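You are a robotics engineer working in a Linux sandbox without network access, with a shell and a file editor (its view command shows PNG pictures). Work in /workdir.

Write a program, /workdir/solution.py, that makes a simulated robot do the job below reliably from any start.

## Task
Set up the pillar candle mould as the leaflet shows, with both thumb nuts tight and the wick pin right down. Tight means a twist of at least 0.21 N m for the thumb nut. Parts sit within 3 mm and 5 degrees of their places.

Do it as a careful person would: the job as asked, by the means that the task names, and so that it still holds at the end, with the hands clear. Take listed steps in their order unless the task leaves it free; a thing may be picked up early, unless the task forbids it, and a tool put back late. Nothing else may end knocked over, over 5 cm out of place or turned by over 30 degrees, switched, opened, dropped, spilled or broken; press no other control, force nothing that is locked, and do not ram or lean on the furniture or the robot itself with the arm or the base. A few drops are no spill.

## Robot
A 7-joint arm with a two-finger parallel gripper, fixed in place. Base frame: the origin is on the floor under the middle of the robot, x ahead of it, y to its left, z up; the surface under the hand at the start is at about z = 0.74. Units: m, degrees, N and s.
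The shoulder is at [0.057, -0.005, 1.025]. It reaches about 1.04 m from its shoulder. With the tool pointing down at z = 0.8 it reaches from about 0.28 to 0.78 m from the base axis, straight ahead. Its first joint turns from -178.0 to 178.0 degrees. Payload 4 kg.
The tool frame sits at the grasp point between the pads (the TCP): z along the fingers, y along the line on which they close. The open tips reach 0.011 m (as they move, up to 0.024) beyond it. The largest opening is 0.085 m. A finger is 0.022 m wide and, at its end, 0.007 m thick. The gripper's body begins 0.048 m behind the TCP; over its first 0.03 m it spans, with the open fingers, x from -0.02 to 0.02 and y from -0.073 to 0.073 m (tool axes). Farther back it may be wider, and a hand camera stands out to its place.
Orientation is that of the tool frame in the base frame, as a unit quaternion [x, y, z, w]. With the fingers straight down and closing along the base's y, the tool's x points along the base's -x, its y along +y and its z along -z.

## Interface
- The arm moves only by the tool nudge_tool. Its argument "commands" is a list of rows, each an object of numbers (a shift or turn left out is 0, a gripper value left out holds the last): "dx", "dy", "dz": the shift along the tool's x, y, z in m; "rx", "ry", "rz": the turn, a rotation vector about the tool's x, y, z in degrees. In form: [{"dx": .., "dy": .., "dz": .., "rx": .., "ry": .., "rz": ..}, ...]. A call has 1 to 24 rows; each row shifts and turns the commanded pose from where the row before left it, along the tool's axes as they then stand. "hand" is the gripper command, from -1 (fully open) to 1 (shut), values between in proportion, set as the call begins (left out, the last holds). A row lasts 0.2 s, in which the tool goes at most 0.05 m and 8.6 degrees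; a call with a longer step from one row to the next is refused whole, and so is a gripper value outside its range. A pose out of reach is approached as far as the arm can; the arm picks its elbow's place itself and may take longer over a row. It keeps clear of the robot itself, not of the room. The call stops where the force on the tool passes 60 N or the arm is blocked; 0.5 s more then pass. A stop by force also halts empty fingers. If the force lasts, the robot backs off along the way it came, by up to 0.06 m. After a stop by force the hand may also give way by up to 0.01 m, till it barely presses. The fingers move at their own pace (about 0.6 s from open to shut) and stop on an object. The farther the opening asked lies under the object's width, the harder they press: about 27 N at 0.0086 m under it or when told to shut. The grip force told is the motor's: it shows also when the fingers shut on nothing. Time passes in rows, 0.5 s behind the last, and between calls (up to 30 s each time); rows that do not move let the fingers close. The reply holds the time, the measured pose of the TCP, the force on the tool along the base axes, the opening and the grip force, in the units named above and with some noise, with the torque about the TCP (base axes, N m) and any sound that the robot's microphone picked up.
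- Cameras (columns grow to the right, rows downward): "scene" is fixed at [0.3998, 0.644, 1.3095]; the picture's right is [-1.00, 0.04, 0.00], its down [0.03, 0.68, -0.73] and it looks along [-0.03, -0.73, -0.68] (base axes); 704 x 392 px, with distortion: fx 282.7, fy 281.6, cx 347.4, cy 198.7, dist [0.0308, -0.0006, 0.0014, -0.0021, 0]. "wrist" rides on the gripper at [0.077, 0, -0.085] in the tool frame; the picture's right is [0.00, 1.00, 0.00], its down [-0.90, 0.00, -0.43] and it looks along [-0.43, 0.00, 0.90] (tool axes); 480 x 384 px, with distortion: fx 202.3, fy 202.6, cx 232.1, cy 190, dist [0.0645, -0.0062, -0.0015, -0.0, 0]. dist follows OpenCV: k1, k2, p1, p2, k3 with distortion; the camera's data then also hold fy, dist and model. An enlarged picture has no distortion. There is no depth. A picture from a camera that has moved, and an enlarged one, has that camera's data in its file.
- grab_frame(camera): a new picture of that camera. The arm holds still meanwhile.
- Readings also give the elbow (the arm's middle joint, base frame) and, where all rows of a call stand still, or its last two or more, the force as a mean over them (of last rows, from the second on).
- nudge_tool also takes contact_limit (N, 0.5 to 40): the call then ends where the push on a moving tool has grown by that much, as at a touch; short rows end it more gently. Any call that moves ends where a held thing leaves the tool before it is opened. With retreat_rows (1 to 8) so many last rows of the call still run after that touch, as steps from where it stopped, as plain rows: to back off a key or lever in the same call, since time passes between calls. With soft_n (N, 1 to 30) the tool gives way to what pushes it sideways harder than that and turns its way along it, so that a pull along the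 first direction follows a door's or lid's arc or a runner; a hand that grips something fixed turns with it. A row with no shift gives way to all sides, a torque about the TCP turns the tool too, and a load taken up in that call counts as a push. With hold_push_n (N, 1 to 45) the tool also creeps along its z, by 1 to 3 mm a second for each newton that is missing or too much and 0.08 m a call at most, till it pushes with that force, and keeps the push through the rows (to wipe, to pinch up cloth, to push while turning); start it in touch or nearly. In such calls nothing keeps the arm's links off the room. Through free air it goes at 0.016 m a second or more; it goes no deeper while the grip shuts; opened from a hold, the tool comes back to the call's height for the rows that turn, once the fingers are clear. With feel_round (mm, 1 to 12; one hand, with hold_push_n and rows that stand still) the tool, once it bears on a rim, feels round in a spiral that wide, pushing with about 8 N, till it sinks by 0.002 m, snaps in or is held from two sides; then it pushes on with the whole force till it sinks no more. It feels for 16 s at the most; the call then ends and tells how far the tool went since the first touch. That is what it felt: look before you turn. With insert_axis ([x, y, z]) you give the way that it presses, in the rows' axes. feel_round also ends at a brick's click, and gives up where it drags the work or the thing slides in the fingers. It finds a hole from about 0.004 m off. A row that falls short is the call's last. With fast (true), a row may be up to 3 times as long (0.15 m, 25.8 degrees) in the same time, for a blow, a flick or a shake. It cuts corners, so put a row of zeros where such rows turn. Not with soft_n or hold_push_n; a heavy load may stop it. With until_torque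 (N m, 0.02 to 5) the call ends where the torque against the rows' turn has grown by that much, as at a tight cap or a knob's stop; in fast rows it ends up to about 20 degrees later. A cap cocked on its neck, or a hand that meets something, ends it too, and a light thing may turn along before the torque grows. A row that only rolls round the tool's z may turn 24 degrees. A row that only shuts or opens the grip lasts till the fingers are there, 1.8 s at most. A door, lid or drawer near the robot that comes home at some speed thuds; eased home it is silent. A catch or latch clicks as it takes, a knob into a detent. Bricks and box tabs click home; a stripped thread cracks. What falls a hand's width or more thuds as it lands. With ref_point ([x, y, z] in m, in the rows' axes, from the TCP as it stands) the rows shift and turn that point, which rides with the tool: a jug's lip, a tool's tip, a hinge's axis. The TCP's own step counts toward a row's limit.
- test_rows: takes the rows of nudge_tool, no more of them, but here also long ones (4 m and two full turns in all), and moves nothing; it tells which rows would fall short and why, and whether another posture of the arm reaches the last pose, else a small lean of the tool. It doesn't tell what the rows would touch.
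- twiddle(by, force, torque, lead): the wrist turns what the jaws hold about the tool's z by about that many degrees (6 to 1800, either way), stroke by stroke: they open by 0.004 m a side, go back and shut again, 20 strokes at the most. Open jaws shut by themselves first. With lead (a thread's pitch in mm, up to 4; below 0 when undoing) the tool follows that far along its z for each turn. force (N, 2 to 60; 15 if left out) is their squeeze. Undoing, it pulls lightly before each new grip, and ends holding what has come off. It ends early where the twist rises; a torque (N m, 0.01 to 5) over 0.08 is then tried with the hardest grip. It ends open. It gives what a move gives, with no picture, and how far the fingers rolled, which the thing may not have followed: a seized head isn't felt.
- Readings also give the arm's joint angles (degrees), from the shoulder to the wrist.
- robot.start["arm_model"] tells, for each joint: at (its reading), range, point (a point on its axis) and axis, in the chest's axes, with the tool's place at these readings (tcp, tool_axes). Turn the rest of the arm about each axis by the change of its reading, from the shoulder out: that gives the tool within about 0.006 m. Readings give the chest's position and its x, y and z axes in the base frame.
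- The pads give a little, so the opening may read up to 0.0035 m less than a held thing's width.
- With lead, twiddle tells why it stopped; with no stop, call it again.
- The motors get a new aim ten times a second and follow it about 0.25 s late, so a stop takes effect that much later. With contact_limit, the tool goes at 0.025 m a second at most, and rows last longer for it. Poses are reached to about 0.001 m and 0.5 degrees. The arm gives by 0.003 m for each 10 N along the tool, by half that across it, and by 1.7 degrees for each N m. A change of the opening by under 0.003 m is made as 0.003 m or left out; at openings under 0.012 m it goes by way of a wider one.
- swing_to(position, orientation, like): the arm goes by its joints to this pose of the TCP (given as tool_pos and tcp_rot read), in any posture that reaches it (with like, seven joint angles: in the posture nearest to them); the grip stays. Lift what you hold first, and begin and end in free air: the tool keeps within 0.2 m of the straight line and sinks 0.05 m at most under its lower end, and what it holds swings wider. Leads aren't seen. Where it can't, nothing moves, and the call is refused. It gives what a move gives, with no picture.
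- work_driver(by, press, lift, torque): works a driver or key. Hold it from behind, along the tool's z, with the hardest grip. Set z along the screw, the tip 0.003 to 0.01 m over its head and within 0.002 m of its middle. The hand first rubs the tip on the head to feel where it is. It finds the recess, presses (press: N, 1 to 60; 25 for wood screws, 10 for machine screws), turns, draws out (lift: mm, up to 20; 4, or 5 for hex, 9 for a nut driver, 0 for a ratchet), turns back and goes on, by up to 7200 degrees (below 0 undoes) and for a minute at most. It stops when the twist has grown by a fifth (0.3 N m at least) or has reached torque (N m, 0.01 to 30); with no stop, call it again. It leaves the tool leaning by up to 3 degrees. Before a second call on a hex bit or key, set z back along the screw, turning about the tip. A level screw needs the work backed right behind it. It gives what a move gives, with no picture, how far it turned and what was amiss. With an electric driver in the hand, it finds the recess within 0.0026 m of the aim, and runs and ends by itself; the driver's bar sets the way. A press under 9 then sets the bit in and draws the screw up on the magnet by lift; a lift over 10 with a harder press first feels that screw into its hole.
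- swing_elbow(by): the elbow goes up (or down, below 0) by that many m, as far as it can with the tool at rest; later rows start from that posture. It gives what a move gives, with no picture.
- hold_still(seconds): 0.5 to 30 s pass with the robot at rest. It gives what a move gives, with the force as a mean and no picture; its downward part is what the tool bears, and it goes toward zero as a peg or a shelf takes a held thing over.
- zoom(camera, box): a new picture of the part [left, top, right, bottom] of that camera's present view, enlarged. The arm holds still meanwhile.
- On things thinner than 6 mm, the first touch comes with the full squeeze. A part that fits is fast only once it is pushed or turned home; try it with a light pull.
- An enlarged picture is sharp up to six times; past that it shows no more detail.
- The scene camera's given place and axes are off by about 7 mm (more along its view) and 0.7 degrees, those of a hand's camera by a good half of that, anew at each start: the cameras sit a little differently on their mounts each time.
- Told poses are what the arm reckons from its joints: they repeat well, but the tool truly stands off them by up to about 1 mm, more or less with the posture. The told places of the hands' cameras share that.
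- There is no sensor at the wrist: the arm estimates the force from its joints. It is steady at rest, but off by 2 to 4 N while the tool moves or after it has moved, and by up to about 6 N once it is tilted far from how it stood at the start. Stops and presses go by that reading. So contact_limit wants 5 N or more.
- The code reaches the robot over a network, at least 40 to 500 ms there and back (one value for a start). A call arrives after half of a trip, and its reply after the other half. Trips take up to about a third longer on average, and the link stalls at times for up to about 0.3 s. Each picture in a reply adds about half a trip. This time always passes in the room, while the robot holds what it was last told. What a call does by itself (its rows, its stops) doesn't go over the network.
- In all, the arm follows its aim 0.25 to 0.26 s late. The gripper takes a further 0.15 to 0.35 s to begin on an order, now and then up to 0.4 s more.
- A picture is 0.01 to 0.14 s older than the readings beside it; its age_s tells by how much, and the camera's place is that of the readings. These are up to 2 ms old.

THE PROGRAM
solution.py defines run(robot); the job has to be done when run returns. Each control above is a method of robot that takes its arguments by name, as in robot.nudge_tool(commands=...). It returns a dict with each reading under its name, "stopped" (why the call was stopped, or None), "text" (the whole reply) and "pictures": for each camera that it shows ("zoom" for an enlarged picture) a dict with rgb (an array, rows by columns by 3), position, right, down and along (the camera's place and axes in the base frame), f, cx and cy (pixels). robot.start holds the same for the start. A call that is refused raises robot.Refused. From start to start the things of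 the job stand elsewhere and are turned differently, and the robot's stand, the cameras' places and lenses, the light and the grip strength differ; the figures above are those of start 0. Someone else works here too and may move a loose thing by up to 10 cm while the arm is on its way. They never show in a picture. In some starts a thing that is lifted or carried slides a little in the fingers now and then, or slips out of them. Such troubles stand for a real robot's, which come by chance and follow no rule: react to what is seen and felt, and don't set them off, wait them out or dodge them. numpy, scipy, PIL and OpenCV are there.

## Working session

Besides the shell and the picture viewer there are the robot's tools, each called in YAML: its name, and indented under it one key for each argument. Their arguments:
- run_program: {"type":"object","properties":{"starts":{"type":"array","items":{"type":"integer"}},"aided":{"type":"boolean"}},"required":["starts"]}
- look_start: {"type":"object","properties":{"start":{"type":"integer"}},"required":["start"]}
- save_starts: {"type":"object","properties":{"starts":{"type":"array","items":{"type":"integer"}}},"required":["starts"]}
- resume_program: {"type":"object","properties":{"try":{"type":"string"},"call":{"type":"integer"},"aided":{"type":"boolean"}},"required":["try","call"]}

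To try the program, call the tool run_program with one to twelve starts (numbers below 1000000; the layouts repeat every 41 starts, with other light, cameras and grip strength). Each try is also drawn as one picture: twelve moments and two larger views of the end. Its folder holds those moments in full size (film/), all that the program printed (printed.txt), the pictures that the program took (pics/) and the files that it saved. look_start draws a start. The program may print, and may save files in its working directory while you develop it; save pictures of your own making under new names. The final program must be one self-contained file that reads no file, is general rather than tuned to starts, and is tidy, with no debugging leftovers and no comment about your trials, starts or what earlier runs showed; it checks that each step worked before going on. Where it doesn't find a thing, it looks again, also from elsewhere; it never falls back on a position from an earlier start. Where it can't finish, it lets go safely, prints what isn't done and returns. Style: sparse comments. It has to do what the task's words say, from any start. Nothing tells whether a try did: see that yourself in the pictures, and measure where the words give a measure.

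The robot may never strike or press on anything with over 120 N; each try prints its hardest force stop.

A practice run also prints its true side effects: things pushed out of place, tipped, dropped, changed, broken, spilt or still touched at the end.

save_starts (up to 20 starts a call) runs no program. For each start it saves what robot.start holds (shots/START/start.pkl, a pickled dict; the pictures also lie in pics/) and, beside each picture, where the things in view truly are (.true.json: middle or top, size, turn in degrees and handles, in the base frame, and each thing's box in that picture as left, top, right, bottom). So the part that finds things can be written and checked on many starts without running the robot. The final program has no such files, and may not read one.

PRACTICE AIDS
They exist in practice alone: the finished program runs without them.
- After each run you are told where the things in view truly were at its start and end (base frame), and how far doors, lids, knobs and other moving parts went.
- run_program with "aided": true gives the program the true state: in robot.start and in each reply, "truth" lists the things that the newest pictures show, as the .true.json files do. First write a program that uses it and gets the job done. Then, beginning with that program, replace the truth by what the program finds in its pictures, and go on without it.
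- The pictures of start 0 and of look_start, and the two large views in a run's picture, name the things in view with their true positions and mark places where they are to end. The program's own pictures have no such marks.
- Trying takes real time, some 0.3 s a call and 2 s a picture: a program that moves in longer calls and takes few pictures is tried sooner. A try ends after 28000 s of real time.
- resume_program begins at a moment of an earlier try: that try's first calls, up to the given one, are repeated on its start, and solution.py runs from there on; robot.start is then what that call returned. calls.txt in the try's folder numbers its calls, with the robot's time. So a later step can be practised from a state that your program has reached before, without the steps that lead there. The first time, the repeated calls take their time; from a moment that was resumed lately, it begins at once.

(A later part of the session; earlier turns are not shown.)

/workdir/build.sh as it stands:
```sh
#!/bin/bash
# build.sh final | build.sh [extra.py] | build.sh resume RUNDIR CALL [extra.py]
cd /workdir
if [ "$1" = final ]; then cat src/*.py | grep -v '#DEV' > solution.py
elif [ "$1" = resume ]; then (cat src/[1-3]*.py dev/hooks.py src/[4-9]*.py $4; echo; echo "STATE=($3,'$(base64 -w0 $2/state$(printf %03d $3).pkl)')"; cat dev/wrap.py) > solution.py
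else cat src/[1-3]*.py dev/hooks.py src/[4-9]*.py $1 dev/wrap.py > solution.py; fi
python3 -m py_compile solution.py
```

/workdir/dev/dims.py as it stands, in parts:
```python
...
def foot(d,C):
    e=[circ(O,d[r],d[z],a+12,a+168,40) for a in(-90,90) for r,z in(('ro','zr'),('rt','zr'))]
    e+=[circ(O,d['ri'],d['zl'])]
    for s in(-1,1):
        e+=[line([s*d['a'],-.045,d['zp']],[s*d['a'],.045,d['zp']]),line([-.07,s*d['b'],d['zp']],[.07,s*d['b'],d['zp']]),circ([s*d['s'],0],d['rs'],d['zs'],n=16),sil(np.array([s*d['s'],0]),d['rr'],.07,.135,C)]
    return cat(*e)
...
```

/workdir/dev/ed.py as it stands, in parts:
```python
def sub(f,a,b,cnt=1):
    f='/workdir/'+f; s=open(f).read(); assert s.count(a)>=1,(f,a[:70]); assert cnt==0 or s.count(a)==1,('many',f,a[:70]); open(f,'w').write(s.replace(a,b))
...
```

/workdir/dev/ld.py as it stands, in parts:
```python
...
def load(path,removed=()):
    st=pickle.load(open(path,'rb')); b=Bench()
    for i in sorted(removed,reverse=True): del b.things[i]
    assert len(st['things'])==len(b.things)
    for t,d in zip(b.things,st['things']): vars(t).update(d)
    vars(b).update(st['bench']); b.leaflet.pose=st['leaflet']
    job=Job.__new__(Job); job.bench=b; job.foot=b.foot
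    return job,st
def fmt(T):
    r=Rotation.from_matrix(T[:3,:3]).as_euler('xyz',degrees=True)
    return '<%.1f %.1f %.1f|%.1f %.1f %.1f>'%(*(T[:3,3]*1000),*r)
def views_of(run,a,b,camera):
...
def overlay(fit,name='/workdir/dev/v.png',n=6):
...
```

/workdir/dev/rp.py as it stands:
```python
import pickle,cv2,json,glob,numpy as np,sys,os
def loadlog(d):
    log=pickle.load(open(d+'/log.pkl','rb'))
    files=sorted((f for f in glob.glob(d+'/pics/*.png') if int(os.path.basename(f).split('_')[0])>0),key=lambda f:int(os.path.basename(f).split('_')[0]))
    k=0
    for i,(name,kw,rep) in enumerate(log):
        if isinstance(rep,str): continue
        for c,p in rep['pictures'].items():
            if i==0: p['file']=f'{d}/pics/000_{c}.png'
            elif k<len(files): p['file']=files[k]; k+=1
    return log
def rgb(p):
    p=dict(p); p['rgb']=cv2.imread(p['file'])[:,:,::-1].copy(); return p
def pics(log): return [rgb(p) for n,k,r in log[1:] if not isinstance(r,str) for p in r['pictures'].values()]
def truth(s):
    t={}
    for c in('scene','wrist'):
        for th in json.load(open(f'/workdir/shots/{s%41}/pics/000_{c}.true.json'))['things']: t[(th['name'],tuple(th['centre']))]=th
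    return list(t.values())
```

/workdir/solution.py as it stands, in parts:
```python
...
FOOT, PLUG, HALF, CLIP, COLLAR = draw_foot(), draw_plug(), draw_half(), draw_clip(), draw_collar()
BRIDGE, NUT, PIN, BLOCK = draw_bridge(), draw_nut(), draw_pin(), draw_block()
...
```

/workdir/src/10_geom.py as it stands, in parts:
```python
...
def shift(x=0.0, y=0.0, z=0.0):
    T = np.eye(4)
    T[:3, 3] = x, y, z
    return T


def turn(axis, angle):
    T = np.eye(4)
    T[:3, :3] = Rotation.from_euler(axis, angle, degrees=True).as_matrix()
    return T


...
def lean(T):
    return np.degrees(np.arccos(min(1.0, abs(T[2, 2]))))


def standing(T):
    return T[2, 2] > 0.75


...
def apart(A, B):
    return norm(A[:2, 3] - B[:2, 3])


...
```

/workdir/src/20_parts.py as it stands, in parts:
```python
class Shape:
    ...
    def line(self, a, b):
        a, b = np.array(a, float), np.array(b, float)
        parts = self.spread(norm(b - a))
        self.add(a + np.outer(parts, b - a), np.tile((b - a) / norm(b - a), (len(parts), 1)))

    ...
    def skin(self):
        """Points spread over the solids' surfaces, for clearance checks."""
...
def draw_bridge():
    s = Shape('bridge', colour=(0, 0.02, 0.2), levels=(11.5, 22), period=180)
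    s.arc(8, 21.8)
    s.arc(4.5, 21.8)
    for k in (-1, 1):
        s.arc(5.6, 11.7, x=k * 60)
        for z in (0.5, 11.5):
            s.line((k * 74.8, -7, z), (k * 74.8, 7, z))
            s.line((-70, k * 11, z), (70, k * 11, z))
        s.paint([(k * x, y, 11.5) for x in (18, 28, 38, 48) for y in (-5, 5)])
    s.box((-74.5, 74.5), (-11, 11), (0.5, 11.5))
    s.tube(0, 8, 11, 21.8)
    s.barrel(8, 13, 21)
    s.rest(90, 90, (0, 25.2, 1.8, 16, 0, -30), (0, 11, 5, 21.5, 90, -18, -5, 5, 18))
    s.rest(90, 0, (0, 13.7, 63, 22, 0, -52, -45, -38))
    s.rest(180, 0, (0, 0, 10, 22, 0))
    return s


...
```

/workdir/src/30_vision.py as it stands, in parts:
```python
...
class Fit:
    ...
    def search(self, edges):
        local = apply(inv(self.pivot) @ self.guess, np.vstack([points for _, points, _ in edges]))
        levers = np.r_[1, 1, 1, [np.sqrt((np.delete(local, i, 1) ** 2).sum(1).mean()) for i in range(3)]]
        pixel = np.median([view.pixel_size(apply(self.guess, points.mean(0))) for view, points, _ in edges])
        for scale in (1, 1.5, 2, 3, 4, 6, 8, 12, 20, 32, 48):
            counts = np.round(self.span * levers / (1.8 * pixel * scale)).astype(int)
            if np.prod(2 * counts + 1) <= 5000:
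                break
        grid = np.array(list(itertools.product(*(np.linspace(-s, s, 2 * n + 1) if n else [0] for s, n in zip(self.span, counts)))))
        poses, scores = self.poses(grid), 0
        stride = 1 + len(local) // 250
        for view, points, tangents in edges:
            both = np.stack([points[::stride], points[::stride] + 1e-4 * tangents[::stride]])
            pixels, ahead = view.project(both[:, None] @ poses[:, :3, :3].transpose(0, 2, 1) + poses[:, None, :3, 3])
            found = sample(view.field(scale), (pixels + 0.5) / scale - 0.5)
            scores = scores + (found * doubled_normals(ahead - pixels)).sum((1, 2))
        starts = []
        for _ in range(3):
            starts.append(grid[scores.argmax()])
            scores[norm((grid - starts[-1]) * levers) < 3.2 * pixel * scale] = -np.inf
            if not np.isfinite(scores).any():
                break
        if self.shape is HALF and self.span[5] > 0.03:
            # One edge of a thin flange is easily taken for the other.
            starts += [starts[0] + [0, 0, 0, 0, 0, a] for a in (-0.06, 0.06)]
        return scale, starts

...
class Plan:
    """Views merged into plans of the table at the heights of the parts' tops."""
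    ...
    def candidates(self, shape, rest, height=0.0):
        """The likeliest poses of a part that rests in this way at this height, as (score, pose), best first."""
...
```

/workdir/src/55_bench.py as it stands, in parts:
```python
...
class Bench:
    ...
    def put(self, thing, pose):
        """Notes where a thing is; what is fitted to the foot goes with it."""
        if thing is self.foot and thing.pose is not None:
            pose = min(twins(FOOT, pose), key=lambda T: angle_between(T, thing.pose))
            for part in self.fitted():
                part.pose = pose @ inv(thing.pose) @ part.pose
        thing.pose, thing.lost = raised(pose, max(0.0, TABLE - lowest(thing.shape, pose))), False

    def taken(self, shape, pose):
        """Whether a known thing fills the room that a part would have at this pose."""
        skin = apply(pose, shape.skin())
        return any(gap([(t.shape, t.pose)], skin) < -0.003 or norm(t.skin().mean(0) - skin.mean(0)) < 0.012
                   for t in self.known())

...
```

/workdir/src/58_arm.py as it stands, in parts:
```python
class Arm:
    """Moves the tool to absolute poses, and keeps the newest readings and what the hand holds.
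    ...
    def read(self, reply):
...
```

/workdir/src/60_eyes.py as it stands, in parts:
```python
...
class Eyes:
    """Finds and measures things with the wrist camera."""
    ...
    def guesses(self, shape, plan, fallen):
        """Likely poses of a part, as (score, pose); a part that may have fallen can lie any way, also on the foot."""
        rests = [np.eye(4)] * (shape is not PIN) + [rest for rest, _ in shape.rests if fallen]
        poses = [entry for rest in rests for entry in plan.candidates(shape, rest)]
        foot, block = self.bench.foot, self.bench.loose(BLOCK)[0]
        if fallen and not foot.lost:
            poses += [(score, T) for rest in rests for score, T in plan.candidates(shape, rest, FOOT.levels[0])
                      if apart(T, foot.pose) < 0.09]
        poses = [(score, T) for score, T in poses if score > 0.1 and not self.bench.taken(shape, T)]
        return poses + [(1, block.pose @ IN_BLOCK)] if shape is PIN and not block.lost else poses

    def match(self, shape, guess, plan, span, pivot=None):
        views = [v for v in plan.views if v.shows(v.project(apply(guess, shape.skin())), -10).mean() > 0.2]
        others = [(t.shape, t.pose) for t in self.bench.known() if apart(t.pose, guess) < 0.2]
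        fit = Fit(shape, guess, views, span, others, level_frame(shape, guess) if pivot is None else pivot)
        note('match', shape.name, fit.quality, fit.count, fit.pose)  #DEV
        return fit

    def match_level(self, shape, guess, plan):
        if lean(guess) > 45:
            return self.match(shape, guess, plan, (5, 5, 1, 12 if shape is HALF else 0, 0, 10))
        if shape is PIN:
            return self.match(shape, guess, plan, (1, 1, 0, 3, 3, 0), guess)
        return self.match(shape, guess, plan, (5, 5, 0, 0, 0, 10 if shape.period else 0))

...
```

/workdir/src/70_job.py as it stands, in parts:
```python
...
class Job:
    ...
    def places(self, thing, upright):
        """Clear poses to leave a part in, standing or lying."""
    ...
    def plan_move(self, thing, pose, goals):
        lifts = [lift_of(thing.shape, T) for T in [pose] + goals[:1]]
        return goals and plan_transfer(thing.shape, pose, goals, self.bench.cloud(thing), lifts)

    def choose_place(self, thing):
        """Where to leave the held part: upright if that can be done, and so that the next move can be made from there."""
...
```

```bash
cd /workdir && cat dev/t_x.py dev/ld.py dev/x_slip.py dev/ed.py dev/sum.py; cat dev/hooks.py dev/wrap.py; nproc; ls runs | tail -20
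```

```text
exec(open('/workdir/dev/ld.py').read())
def note(*a):
    if a[0]!='match' or a[2]>0.5: print('  ',*[fmt(v) if isinstance(v,np.ndarray) else round(v,2) if isinstance(v,float) else v for v in a])
rows=[]
for run in ('runs/021_start16','runs/021_start18'):
    n=[int(re.match(r'#(\d+)',l)[1]) for l in open(run+'/notes.txt') if 'INJECTED bridge' in l][0]
    job,st=load(f'{run}/state{n:03d}.pkl'); e=Eyes.__new__(Eyes); e.bench=job.bench
    views=views_of(run,n+3,n+11,st['camera']); t=next(t for t in job.bench.things if t.lost); p=t.skin().mean(0)
    def show(fit,tag): rows.append(overlay(fit)); print('FOUND',fit.quality,fmt(fit.pose),apply(fit.pose,fit.shape.middle()))
    t0=time.time(); e.recognise(t,Plan(views,p[:2]-0.22,p[:2]+0.22),True); print(time.time()-t0)
    for up in (True,False):
        t0=time.time(); p=job.plan_move(t,t.pose,job.places(t,up)); print(up,p and (fmt(p[1]@p[0].tool),fmt(p[2])),time.time()-t0)
cv2.imwrite('dev/v.png',np.vstack(rows))
import re,sys,glob,pickle,time,os; sys.path.insert(0,'/workdir/dev')
from rp import *
exec(''.join(open(f).read() for f in sorted(glob.glob('/workdir/src/*.py'))))
def note(*a): note.last=a
def show(*a): pass
def load(path,removed=()):
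    st=pickle.load(open(path,'rb')); b=Bench()
    for i in sorted(removed,reverse=True): del b.things[i]
    assert len(st['things'])==len(b.things)
    for t,d in zip(b.things,st['things']): vars(t).update(d)
    vars(b).update(st['bench']); b.leaflet.pose=st['leaflet']
    job=Job.__new__(Job); job.bench=b; job.foot=b.foot
    return job,st
def fmt(T):
    r=Rotation.from_matrix(T[:3,:3]).as_euler('xyz',degrees=True)
    return '<%.1f %.1f %.1f|%.1f %.1f %.1f>'%(*(T[:3,3]*1000),*r)
def views_of(run,a,b,camera):
    log=loadlog(run); out=[]; 
    for i,(n,k,r) in enumerate(log):
        if isinstance(r,str): continue
        if 'tool_pos' in r and n!='zoom':
            T=shift(*r['tool_pos']); T[:3,:3]=Rotation.from_quat(r['tcp_rot']).as_matrix(); op=r['gripper_width']
        if a<=i<=b and n=='zoom':
            p=dict(r['pictures']['zoom']); p['rgb']=cv2.imread(p['file'])[:,:,::-1]
            out.append(View(p,T,op,camera)); out[-1].truth=r.get('truth')
    return out
def overlay(fit,name='/workdir/dev/v.png',n=6):
    ims=[]
    for v in fit.views[:n]:
        im=v.image[:,:,::-1].astype(np.uint8).copy()
        P,_=visible_edges(fit.shape,fit.pose,v,fit.others)
        c=v.project(apply(fit.pose,fit.shape.middle())); r=int(1.6*np.ptp(v.project(apply(fit.pose,fit.shape.skin())),axis=0).max()/2)+4
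        M=np.float32([[100/r,0,100-c[0]*100/r],[0,100/r,100-c[1]*100/r]]); im=cv2.warpAffine(im,M,(200,200),flags=cv2.INTER_CUBIC)
        for u in v.project(apply(fit.pose,P)): cv2.circle(im,tuple(int(round(a*16)) for a in M@[*u,1]),10,(0,255,0),-1,cv2.LINE_AA,4)
        ims.append(im)
    while len(ims)<n: ims.append(np.zeros((200,200,3),np.uint8))
    return np.hstack(ims)


_follow, _pick = Arm.follow, Job.pick
_slip = dict(left=None, done=set(), rng=None)
def _pick2(self, thing, plan):
    if _slip['rng'] is None:
        _slip['rng'] = np.random.default_rng(int(abs(self.eyes.lens['f']) * 1e3) + SEED)
    _slip['left'] = None
    _pick(self, thing, plan)
    i = self.bench.things.index(thing)
    if i not in _slip['done'] and not STATE:
        _slip['done'].add(i)
        if _slip['rng'].random() < ODDS.get(thing.shape.name, 0):
            _slip['left'] = _slip['rng'].uniform(0.03, 0.24)
def _follow2(self, poses, **options):
    if self.held and _slip['left'] is not None and not options:
        last = self.aim
        for k, T in enumerate(poses):
            _slip['left'] -= norm(T[:3, 3] - last[:3, 3]); last = T
            if _slip['left'] < 0:
                _slip['left'] = None
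                if k: _follow(self, poses[:k])
                thing = self.held
                self.robot.nudge_tool(commands=[self.row(T) for T in poses[k:k + 3]], hand=float(max(-1, 1 - 2 * (self.opening + 0.012) / FULL_OPENING)))
                self.grip(0)
                self.aim, self.samples = self.pose.copy(), 1
                thing.pose = poses[min(k + 1, len(poses) - 1)] @ inv(self.grasp.tool)
                thing.lost, self.held = True, None
                note('INJECTED', thing.shape.name, thing.pose)
                raise Setback(f'injected slip of the {thing.shape.name}')
    return _follow(self, poses, **options)
Arm.follow, Job.pick = _follow2, _pick2
SEED = 1
ODDS = dict(plug=0.6, half=0.5, clip=0.6, collar=0.6, bridge=0.8, nut=0.6, pin=1.0)
def sub(f,a,b,cnt=1):
    f='/workdir/'+f; s=open(f).read(); assert s.count(a)>=1,(f,a[:70]); assert cnt==0 or s.count(a)==1,('many',f,a[:70]); open(f,'w').write(s.replace(a,b))
def cut(f,a,b,new=''):
    f='/workdir/'+f; s=open(f).read(); i=s.index(a); j=s.index(b,i) if b else len(s); open(f,'w').write(s[:i]+new+s[j:])
G,P,V,L,B,A,E,J=('src/'+n+'.py' for n in('10_geom','20_parts','30_vision','50_plan','55_bench','58_arm','60_eyes','70_job'))
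import sys,re
for d in sys.argv[1:]:
    print('==',d)
    for l in open(d+'/notes.txt'):
        m=re.match(r'#(\d+)',l)
        if m and int(m[1])>26 and re.search('SETBACK|found|set down|passed|TROUBLE',l) and 'injected' not in l:
            print(re.sub(r' d <.*?>| o\d+|foot_top_z=| <.*','',l.strip())[:100])
STATE=None
import warnings; warnings.simplefilter("ignore")
def _fmt(v):
    if isinstance(v,np.ndarray):
        if v.shape==(4,4):
            r=Rotation.from_matrix(v[:3,:3]).as_euler('xyz',degrees=True)
            return '<%.1f %.1f %.1f|%.1f %.1f %.1f>'%(*(v[:3,3]*1000),*r)
        if abs(v).max()<0.2 and v.shape==(3,): return '[%.1f %.1f %.1f]mm'%tuple(v*1000)
        return '['+' '.join('%.1f'%a for a in v.ravel())+']'
    if isinstance(v,(float,np.floating)): return '%.3g'%v
    return str(v)
def _calls(): return len(REC.log)-1+(STATE[0] if STATE else 0) if 'REC' in globals() else 0
def note(*a): print('#%d'%_calls(),*[_fmt(v) for v in a],file=open(globals().get('OUT','')+'notes.txt','a'),flush=True)
_shown=[0]
_TN=dict(foot=('mould foot',(0,0,70)),plug=('mould plug',(0,0,11)),half=('mould half',(13.9,0,40)),clip=('mould clip',(0,0,30)),collar=('pouring collar',(0,0,10.5)),bridge=('mould bridge',(0,0,11)),nut=('thumb nut',(0,0,8.5)),pin=('wick pin',(0,0,64.3)),block=('pin block',(0,0,20)))
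def show(fit,tag):
    import os
    d=inv(fit.pivot)@fit.pose@inv(fit.guess)@fit.pivot
    _shown[0]+=1
    err=''
    tr=REC.log[-1][2].get('truth') if 'REC' in globals() and not isinstance(REC.log[-1][2],str) else None
    if tr and fit.shape.name in _TN:
        name,c=_TN[fit.shape.name]; c=apply(fit.pose,np.array(c)*MM)
        tr=[t for t in (tr['things'] if isinstance(tr,dict) else tr) if t['name']==name]
        if tr:
            t=min(tr,key=lambda t:norm(np.array(t['centre'])-c)); e=(c-np.array(t['centre']))@fit.pivot[:3,:3]*1000
            err='err[%.1f %.1f %.1f]'%tuple(e)+''.join(' %s=%s'%(k,v) for k,v in t.items() if k not in('name','centre','size','yaw','box','handles'))
    note('o%d'%_shown[0],tag,fit.shape.name,'q%.2f n%d'%(fit.quality,fit.count),'d',d,err)
    ims=[]
    for v in fit.views[:6]:
        im=v.image[:,:,::-1].astype(np.uint8).copy()
        P,_=visible_edges(fit.shape,fit.pose,v,fit.others)
        for u in v.project(apply(fit.pose,P)): cv2.circle(im,tuple(int(round(a*16)) for a in u),12,(0,255,0),-1,cv2.LINE_AA,4)
        cv2.putText(im,'%s %s q%.2f'%(tag,fit.shape.name,fit.quality),(3,378),0,0.5,(255,255,0),1)
        ims.append(cv2.resize(im,(480,384)))
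    cv2.imwrite(globals().get('OUT','')+'o%03d.jpg'%_shown[0],np.hstack(ims),[1,92])
import pickle as _pk, io as _io
def _shapes(): return {s.name:s for s in (FOOT,PLUG,HALF,CLIP,COLLAR,BRIDGE,NUT,PIN,BLOCK)}
def checkpoint(job):
    b=job.bench; a=job.arm
    st=dict(things=[{k:v for k,v in vars(t).items() if k!='shape'} for t in b.things],
        bench={k:v for k,v in vars(b).items() if k not in('things','foot','leaflet')},leaflet=b.leaflet.pose,
        job={k:v for k,v in vars(job).items() if k not in('robot','arm','bench','eyes','foot','finishing')},
        camera=job.eyes.camera,lens={k:v for k,v in job.eyes.lens.items() if k!='rgb'},aim=a.aim,
        held=b.things.index(a.held) if a.held else None,grasp=vars(a.grasp) if a.grasp else None)
    _pk.dump(st,open('state%03d.pkl'%_calls(),'wb'))
    note('== checkpoint')
def restore(job):
    if not STATE: return False
    import base64
    st=_pk.loads(base64.b64decode(STATE[1])); b=job.bench; a=job.arm
    for t,d in zip(b.things,st['things']): vars(t).update(d)
    vars(b).update(st['bench']); b.leaflet.pose=st['leaflet']; vars(job).update(st['job'])
    job.eyes.camera=st['camera']; a.aim=st['aim']
    if st['grasp']: a.grasp=Grasp.__new__(Grasp); vars(a.grasp).update(st['grasp'])
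    if st['held'] is not None: a.held=b.things[st['held']]
    return True




# ---- development recorder
import pickle as _pk
class _Rec:
    def __init__(s, robot):
        s._r=robot; s.start=robot.start; s.Refused=robot.Refused; s.log=[('start',{},s._strip(robot.start))]
    def _strip(s,rep):
        r=dict(rep); r['pictures']={k:{a:b for a,b in p.items() if a!='rgb'} for k,p in rep.get('pictures',{}).items()}
        for k in('scene','wrist'): r.pop(k,None)
        return r
    def __getattr__(s,name):
        def f(**kw):
            try: rep=getattr(s._r,name)(**kw)
            except s.Refused as e:
                s.log.append((name,kw,str(e))); raise
            s.log.append((name,kw,s._strip(rep))); return rep
        return f
_run=run
def run(robot):
    if STATE:
        import base64
        robot.start.setdefault('pictures',{})
        robot.start['pictures']['wrist']=dict(_pk.loads(base64.b64decode(STATE[1]))['lens'],rgb=np.zeros((384,480,3),np.uint8))
    rec=_Rec(robot)
    globals()['REC']=rec
    try: _run(rec)
    finally: _pk.dump(rec.log,open('log.pkl','wb'))
2
017_start5
017_start7
017_start8
017_start9
018_start2
018_start9
019_start1
019_start10
019_start11
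019_start13
019_start6
019_start8
020_start12
020_start14
020_start15
020_start8
021_start16
021_start18
021_start19
021_start8
```

```bash
cd /workdir && python3 dev/t_x.py 2>&1 | tail -50
```

```text
<sys>:0: UserWarning: Gimbal lock detected. Setting third angle to zero since it is not possible to uniquely determine all angles.
   match bridge 0.57 1317 <512.8 104.1 766.5|90.0 0.0 -101.8>
   match bridge 0.61 1203 <504.1 120.9 766.6|90.0 0.0 78.2>
   match bridge 0.66 1159 <508.6 88.0 777.2|-180.0 0.0 -101.4>
   match bridge 0.6 1126 <512.6 107.6 777.2|-180.0 0.0 -101.5>
   match bridge 0.57 1091 <516.5 126.4 777.2|-180.0 0.0 -102.5>
   match bridge 0.64 1165 <508.2 87.9 780.1|-176.7 3.7 -101.3>
   match bridge 0.63 1156 <508.2 87.8 781.5|-177.9 4.2 -101.2>
   match bridge 0.59 1196 <511.6 87.8 778.6|147.3 -2.0 -101.8>
   match bridge 0.58 1022 <508.4 87.6 780.4|-177.0 0.5 -101.9>
   match bridge 0.66 1159 <508.6 87.9 776.8|-179.4 0.6 -101.3>
   match bridge 0.66 1159 <508.5 88.0 776.8|-179.5 0.3 -101.4>
FOUND 0.6605470391379913 <508.6 88.0 777.2|-180.0 0.0 -101.4> [0.50856341 0.08800129 0.76605   ]
31.29150891304016
   plan bridge inf
True None 0.5936086177825928
   plan bridge 5.63
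False ('<505.8 74.3 790.7|180.0 -45.0 78.6>', '<510.8 -61.3 814.5|30.0 -90.0 0.0>') 0.8255841732025146
   match bridge 0.78 1634 <513.7 211.2 750.8|90.0 0.0 -81.0>
   match bridge 0.67 1454 <499.7 222.7 750.9|90.0 0.0 99.0>
   match bridge 0.56 1167 <525.9 210.7 761.8|180.0 0.0 -80.8>
   match bridge 0.51 1240 <531.4 176.4 761.8|180.0 0.0 -80.8>
   match bridge 0.55 1489 <508.6 212.8 762.3|124.3 2.0 -80.8>
   match bridge 0.72 1601 <512.4 219.3 755.3|88.7 0.8 -80.9>
   match bridge 0.76 1639 <513.6 211.3 755.8|87.9 -1.5 -80.8>
   match bridge 0.76 1619 <512.9 215.9 755.1|87.8 -1.6 -80.7>
FOUND 0.776122657363877 <513.7 211.2 750.8|90.0 0.0 -81.0> [0.50265975 0.20941791 0.75077383]
38.03273153305054
   plan bridge inf
True None 0.18424272537231445
   plan bridge 3.75
False ('<478.9 205.6 768.9|180.0 -30.0 9.0>', '<530.4 -38.1 751.0|90.0 0.0 -150.0>') 0.05300426483154297
```

View /workdir/dev/v.png

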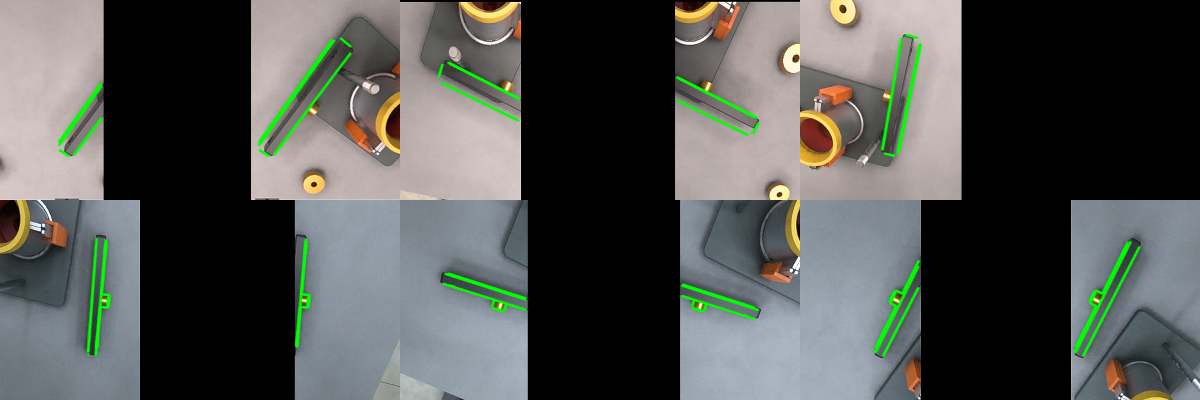

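```bash
cd /workdir && python3 - <<'E'
exec(open('dev/ed.py').read())
sub(E,"""            return self.match(shape, guess, plan, (5, 5, 1, 12 if shape is HALF else 0, 0, 10))
""","""            return self.match(shape, guess, plan, (5, 36 if shape is BRIDGE else 5, 1, 12 if shape is HALF else 0, 0, 10))
""")
sub(P,"""            s.line((-70, k * 11, z), (70, k * 11, z))
""","""            s.line((-70, k * 11, z), (70, k * 11, z))
        for y in (-7, 7):
            s.line((k * 74.8, y, 1), (k * 74.8, y, 11))
""")
E
python3 dev/t_x.py 2>&1 | tail -50
```

```text
<sys>:0: UserWarning: Gimbal lock detected. Setting third angle to zero since it is not possible to uniquely determine all angles.
   match bridge 0.56 1352 <512.5 102.4 766.5|90.0 0.0 -101.8>
   match bridge 0.66 1162 <508.6 88.0 777.2|-180.0 0.0 -101.4>
   match bridge 0.6 1129 <512.6 107.6 777.2|-180.0 0.0 -101.5>
   match bridge 0.57 1092 <516.5 126.4 777.2|-180.0 0.0 -102.5>
   match bridge 0.64 1168 <508.2 87.9 780.1|-176.7 3.7 -101.3>
   match bridge 0.63 1170 <508.1 87.8 781.8|-177.4 4.6 -101.2>
   match bridge 0.58 1223 <511.7 87.7 777.8|147.6 -1.5 -101.5>
   match bridge 0.58 1025 <508.4 87.6 780.4|-177.0 0.5 -101.9>
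   match bridge 0.66 1161 <508.6 87.9 776.8|-179.4 0.5 -101.3>
   match bridge 0.66 1161 <508.5 88.0 776.8|-179.5 0.3 -101.4>
FOUND 0.6588416681247262 <508.6 88.0 777.2|-180.0 0.0 -101.4> [0.50856341 0.08800129 0.76605   ]
30.303643703460693
   plan bridge inf
True None 0.5536401271820068
   plan bridge 5.63
False ('<505.8 74.3 790.7|180.0 -45.0 78.6>', '<510.8 -61.3 814.5|30.0 -90.0 0.0>') 0.7995679378509521
   match bridge 0.71 1532 <501.4 212.2 750.9|90.0 0.0 99.0>
   match bridge 0.77 1647 <513.7 211.3 750.8|90.0 0.0 -81.0>
   match bridge 0.56 1169 <525.9 210.6 761.8|180.0 0.0 -80.8>
   match bridge 0.51 1243 <531.4 176.4 761.8|-180.0 0.0 -80.8>
   match bridge 0.56 1538 <509.1 210.4 761.0|123.3 1.5 -80.6>
   match bridge 0.75 1675 <513.7 211.4 754.2|89.0 1.0 -80.9>
   match bridge 0.75 1659 <513.6 211.5 755.5|88.0 -1.5 -80.8>
   match bridge 0.76 1655 <513.7 211.4 752.2|89.9 1.4 -81.0>
FOUND 0.7693431956111133 <513.7 211.3 750.8|90.0 0.0 -81.0> [0.5026576  0.20953565 0.75076477]
37.78720450401306
   plan bridge inf
True None 0.1863856315612793
   plan bridge 3.75
False ('<478.9 205.8 768.9|180.0 -30.0 9.0>', '<530.4 -38.1 751.0|90.0 0.0 -150.0>') 0.05667591094970703
```

View /workdir/dev/v.png

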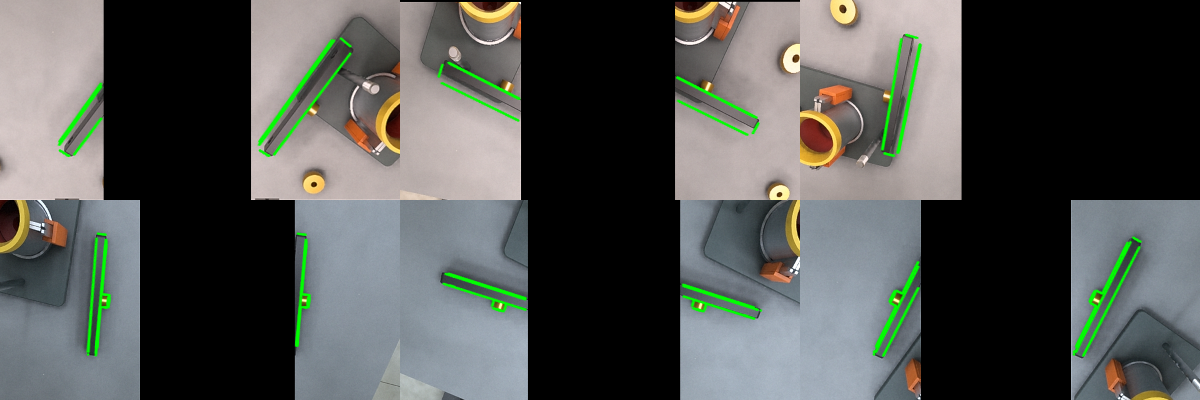

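```bash
cd /workdir && cat > dev/t_y.py <<'E'
exec(open('/workdir/dev/ld.py').read())
run='runs/021_start16'
n=[int(re.match(r'#(\d+)',l)[1]) for l in open(run+'/notes.txt') if 'INJECTED bridge' in l][0]
job,st=load(f'{run}/state{n:03d}.pkl'); e=Eyes.__new__(Eyes); e.bench=job.bench
views=views_of(run,n+3,n+11,st['camera']); t=next(t for t in job.bench.things if t.lost); p=t.skin().mean(0)
for v in views:
    tr=v.truth; tr=tr['things'] if isinstance(tr,dict) else tr
    print([x for x in tr if 'bridge' in x['name']])
plan=Plan(views,p[:2]-0.22,p[:2]+0.22)
for s,g in e.guesses(BRIDGE,plan,True): print(round(float(s),2),fmt(g))
g=shift(0.508,0.088,0.7665)@turn('z',78.2)@turn('x',90)
rows=[]
for span in ((0.1,0.1,0.1,0,0,0.1),(5,5,1,0,0,10),(5,5,3,10,10,10)):
    f=e.match(BRIDGE,g,plan,span); print(f.quality,f.count,fmt(f.pose)); rows.append(overlay(f,n=5))
cv2.imwrite('dev/v.png',cv2.resize(np.vstack(rows),None,fx=1.5,fy=1.5))
E
python3 dev/t_y.py 2>&1 | tail -50
```

```text
<sys>:0: UserWarning: Gimbal lock detected. Setting third angle to zero since it is not possible to uniquely determine all angles.
[{'name': 'mould bridge', 'centre': [0.519, 0.086, 0.767], 'size': [0.15, 0.022, 0.022], 'yaw': -102.0, 'tilt': 90, 'foot_top_z': [0.756, 0.778]}]
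[{'name': 'mould bridge', 'centre': [0.519, 0.086, 0.767], 'size': [0.15, 0.022, 0.022], 'yaw': -102.0, 'tilt': 90, 'foot_top_z': [0.756, 0.778]}]
[{'name': 'mould bridge', 'centre': [0.519, 0.086, 0.767], 'size': [0.15, 0.022, 0.022], 'yaw': -102.0, 'tilt': 90, 'foot_top_z': [0.756, 0.778]}]
[{'name': 'mould bridge', 'centre': [0.519, 0.086, 0.767], 'size': [0.15, 0.022, 0.022], 'yaw': -102.0, 'tilt': 90, 'foot_top_z': [0.756, 0.778]}]
[{'name': 'mould bridge', 'centre': [0.519, 0.086, 0.767], 'size': [0.15, 0.022, 0.022], 'yaw': -102.0, 'tilt': 90, 'foot_top_z': [0.756, 0.778]}]
[{'name': 'mould bridge', 'centre': [0.519, 0.086, 0.767], 'size': [0.15, 0.022, 0.022], 'yaw': -102.0, 'tilt': 90, 'foot_top_z': [0.756, 0.778]}]
0.3 <495.2 115.1 740.0|0.0 0.0 78.1>
0.28 <284.1 142.4 814.5|97.5 90.0 0.0>
0.26 <415.4 267.4 814.5|97.5 90.0 0.0>
0.24 <352.1 78.6 814.5|147.5 90.0 0.0>
0.44 <496.4 118.9 761.8|-180.0 0.0 -101.9>
0.39 <511.4 90.1 755.4|0.0 0.0 78.1>
0.35 <516.4 113.9 755.4|0.0 0.0 78.1>
0.54 <513.7 126.1 766.4|90.0 0.0 -98.1>
0.57 <510.2 88.9 777.2|-180.0 0.0 -101.9>
0.52 <513.9 107.6 777.2|-180.0 0.0 -101.9>
0.43 <516.4 126.4 777.2|-180.0 0.0 -101.9>
Traceback (most recent call last):
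  File "/workdir/dev/t_y.py", line 14, in <module>
    f=e.match(BRIDGE,g,plan,span); print(f.quality,f.count,fmt(f.pose)); rows.append(overlay(f,n=5))
  File "<string>", line 1254, in match
  File "<string>", line 607, in __init__
  File "<string>", line 607, in <genexpr>
  File "<string>", line 661, in refine
  File "<string>", line 592, in descend
numpy._core._exceptions._UFuncOutputCastingError: Cannot cast ufunc 'subtract' output from dtype('float64') to dtype('int64') with casting rule 'same_kind'
```

View /workdir/dev/v.png

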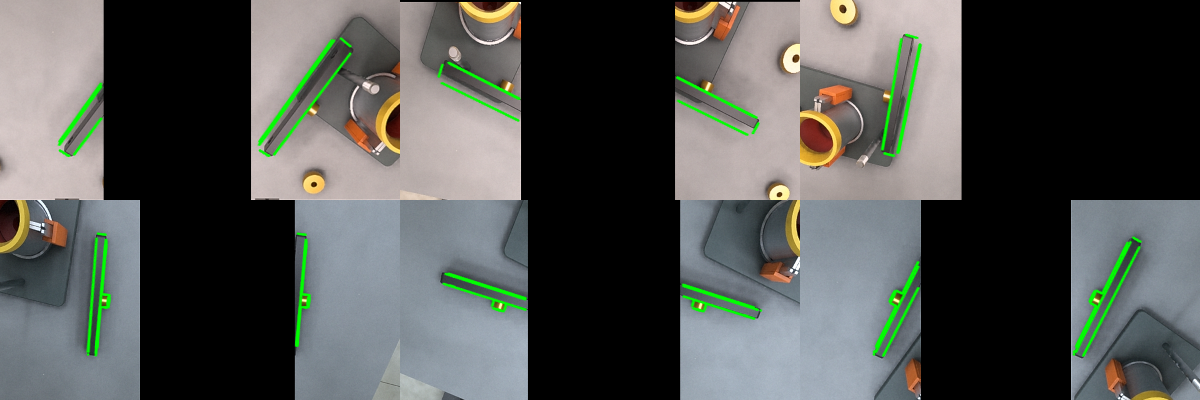

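```bash
cd /workdir && python3 - <<'E'
exec(open('dev/ed.py').read())
sub(V,"if n else [0] for s, n in","if n else [0.0] for s, n in")
E
cat >> dev/t_y.py <<'E'
for s,g in plan.candidates(BRIDGE,BRIDGE.rests[0][0],FOOT.levels[0]): print(round(float(s),2),fmt(g),e.bench.taken(BRIDGE,g))
E
python3 dev/t_y.py 2>&1 | tail -7
```

```text
0.7998116252434322 1233 <508.1 88.0 766.5|90.0 0.0 78.3>
0.8187720833344517 1235 <508.2 88.1 766.2|90.0 0.0 78.4>
0.49154967028904856 1217 <506.0 90.5 771.0|94.2 -2.7 80.6>
0.62 <496.7 94.6 766.4|90.0 0.0 80.0> False
0.6 <500.4 113.3 766.4|90.0 0.0 80.0> False
0.56 <506.1 76.7 766.4|90.0 0.0 -101.2> False
0.54 <513.7 126.1 766.4|90.0 0.0 -98.1> False
```

View /workdir/dev/v.png

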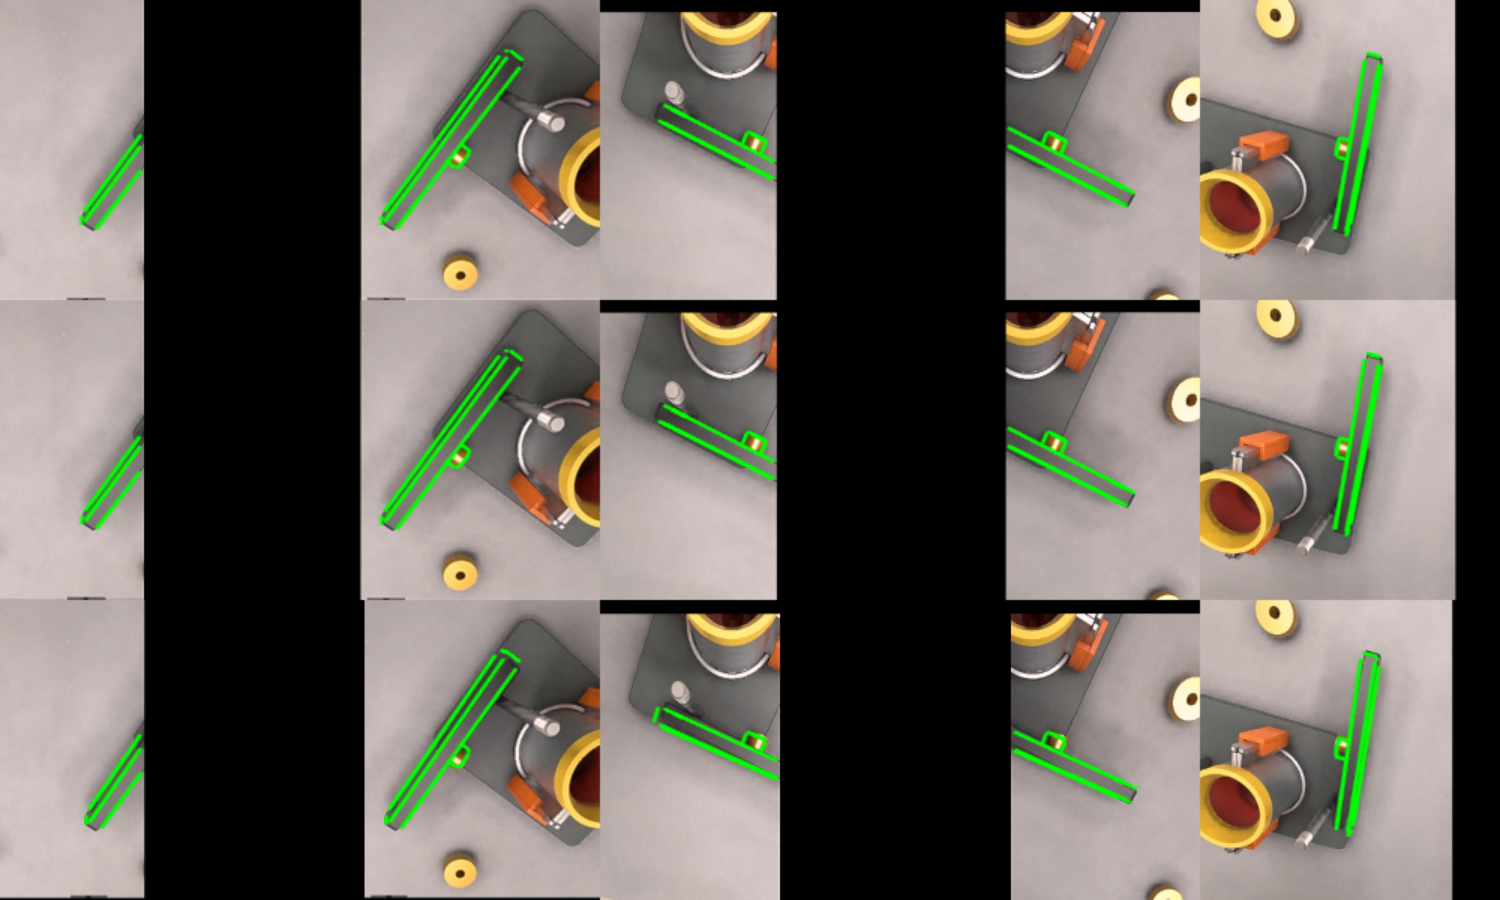

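```bash
cd /workdir && python3 - <<'E'
exec(open('dev/ed.py').read())
sub(E,"""        if lean(guess) > 45:
            return self.match(shape, guess, plan, (5, 36 if shape is BRIDGE else 5, 1, 12 if shape is HALF else 0, 0, 10))
""","""        if lean(guess) > 45:
            spans = {HALF: (5, 5, 1, 12, 0, 10), BRIDGE: (14, 30, 0, 0, 0, 5)}
            return self.match(shape, guess, plan, spans.get(shape, (5, 5, 1, 0, 0, 10)))
""")
sub(E,"if apart(T, foot.pose) < 0.09]","if apart(T, foot.pose) < 0.11]")
E
python3 dev/t_x.py 2>&1 | tail -50
```

```text
   match bridge 0.82 1231 <508.3 88.1 766.4|90.0 0.0 78.4>
   match bridge 0.65 1268 <499.1 96.8 766.4|90.0 0.0 78.2>
   match bridge 0.74 1346 <520.0 85.5 766.4|90.0 0.0 -101.6>
   match bridge 0.67 1275 <523.2 101.8 766.4|90.0 0.0 -101.4>
   match bridge 0.66 1162 <508.6 88.0 777.2|-180.0 0.0 -101.4>
   match bridge 0.6 1129 <512.6 107.6 777.2|-180.0 0.0 -101.5>
   match bridge 0.58 1186 <505.2 71.4 777.2|-180.0 0.0 -101.3>
   match bridge 0.57 1092 <516.5 126.4 777.2|-180.0 0.0 -102.5>
   match bridge 0.69 1201 <505.6 88.8 772.0|100.6 2.4 77.8>
   match bridge 0.63 1218 <506.3 88.7 774.6|92.1 -5.1 79.6>
   match bridge 0.58 1253 <499.1 93.5 768.0|83.2 3.6 77.5>
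   match bridge 0.79 1189 <508.0 88.3 767.4|92.2 1.3 77.8>
FOUND 0.8162152483633819 <508.3 88.1 766.4|90.0 0.0 78.4> [0.51917828 0.08586558 0.7664    ]
34.11123275756836
   plan bridge inf
True None 0.14547991752624512
   plan bridge 7.4
False ('<517.8 79.9 787.3|-180.0 18.0 -101.6>', '<670.0 -46.9 751.0|90.0 0.0 90.0>') 0.14576387405395508
   match bridge 0.71 1537 <501.3 212.2 751.0|90.0 0.0 99.0>
   match bridge 0.77 1662 <513.8 211.4 751.0|90.0 0.0 -80.7>
   match bridge 0.56 1169 <525.9 210.6 761.8|180.0 0.0 -80.8>
   match bridge 0.51 1243 <531.4 176.4 761.8|-180.0 0.0 -80.8>
   match bridge 0.63 1630 <513.0 213.0 766.4|90.0 0.0 -81.3>
   match bridge 0.53 1547 <509.0 211.7 763.3|125.9 -4.2 -80.9>
   match bridge 0.71 1624 <512.3 219.4 755.5|88.4 0.3 -80.9>
   match bridge 0.75 1659 <513.6 211.5 755.6|87.9 -1.6 -80.8>
   match bridge 0.76 1653 <513.7 211.4 752.3|89.9 1.4 -81.0>
FOUND 0.7681913659896465 <513.8 211.4 751.0|90.0 0.0 -80.7> [0.50278809 0.20959652 0.751     ]
38.508134841918945
   plan bridge inf
True None 0.15671873092651367
   plan bridge 3.75
False ('<479.1 205.7 768.9|180.0 -30.0 9.3>', '<530.4 -38.1 751.0|90.0 0.0 -150.0>') 0.04697823524475098
```

```bash
cd /workdir && cat > dev/t_y.py <<'E'
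exec(open('/workdir/dev/ld.py').read())
for run,pose in (('runs/021_start16',shift(.5083,.0881,.7664)@turn('z',78.4)@turn('x',90)),('runs/021_start18',shift(.5138,.2114,.751)@turn('z',-80.7)@turn('x',90))):
    n=[int(re.match(r'#(\d+)',l)[1]) for l in open(run+'/notes.txt') if 'INJECTED bridge' in l][0]
    job,st=load(f'{run}/state{n:03d}.pkl'); t=next(t for t in job.bench.things if t.lost); job.bench.put(t,pose)
    job.arm=Arm.__new__(Arm)
    for k in range(4):
        t0=time.time()
        for up in (True,False):
            p=job.plan_move(t,t.pose,job.places(t,up))
            if p: break
        if not p: print('none'); break
        job.arm.grasp=p[0]
        T=job.choose_place(t); print(up,'take',fmt(p[1]@p[0].tool),'leave',fmt(T@p[0].tool),'at',fmt(T),round(time.time()-t0,1))
        job.bench.put(t,T)
        if standing(T): break
E
python3 dev/t_y.py 2>&1 | tail -12
```

```text
False take <517.8 79.9 787.3|180.0 18.0 -101.6> leave <684.3 -41.6 771.9|180.0 18.0 60.0> at <690.8 -52.4 751.0|90.0 0.0 -120.0> 1.0
True take <660.3 -34.8 768.9|180.0 30.0 150.0> leave <663.2 -46.9 775.2|180.0 -60.0 -0.0> at <681.2 -46.9 740.0|0.0 0.0 90.0> 0.5
False take <479.1 205.7 768.9|180.0 -30.0 9.3> leave <512.9 -7.6 768.9|180.0 -30.0 -60.0> at <530.4 -38.1 751.0|90.0 0.0 -150.0> 0.6
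True take <512.9 -7.6 768.9|180.0 30.0 120.0> leave <515.9 -12.9 775.2|180.0 -60.0 -60.0> at <524.9 -28.4 740.0|0.0 0.0 30.0> 0.5
```

```bash
cd /workdir && cp -r src bak/src_g && ./build.sh dev/x_slip.py
```

```text
(no output)
```

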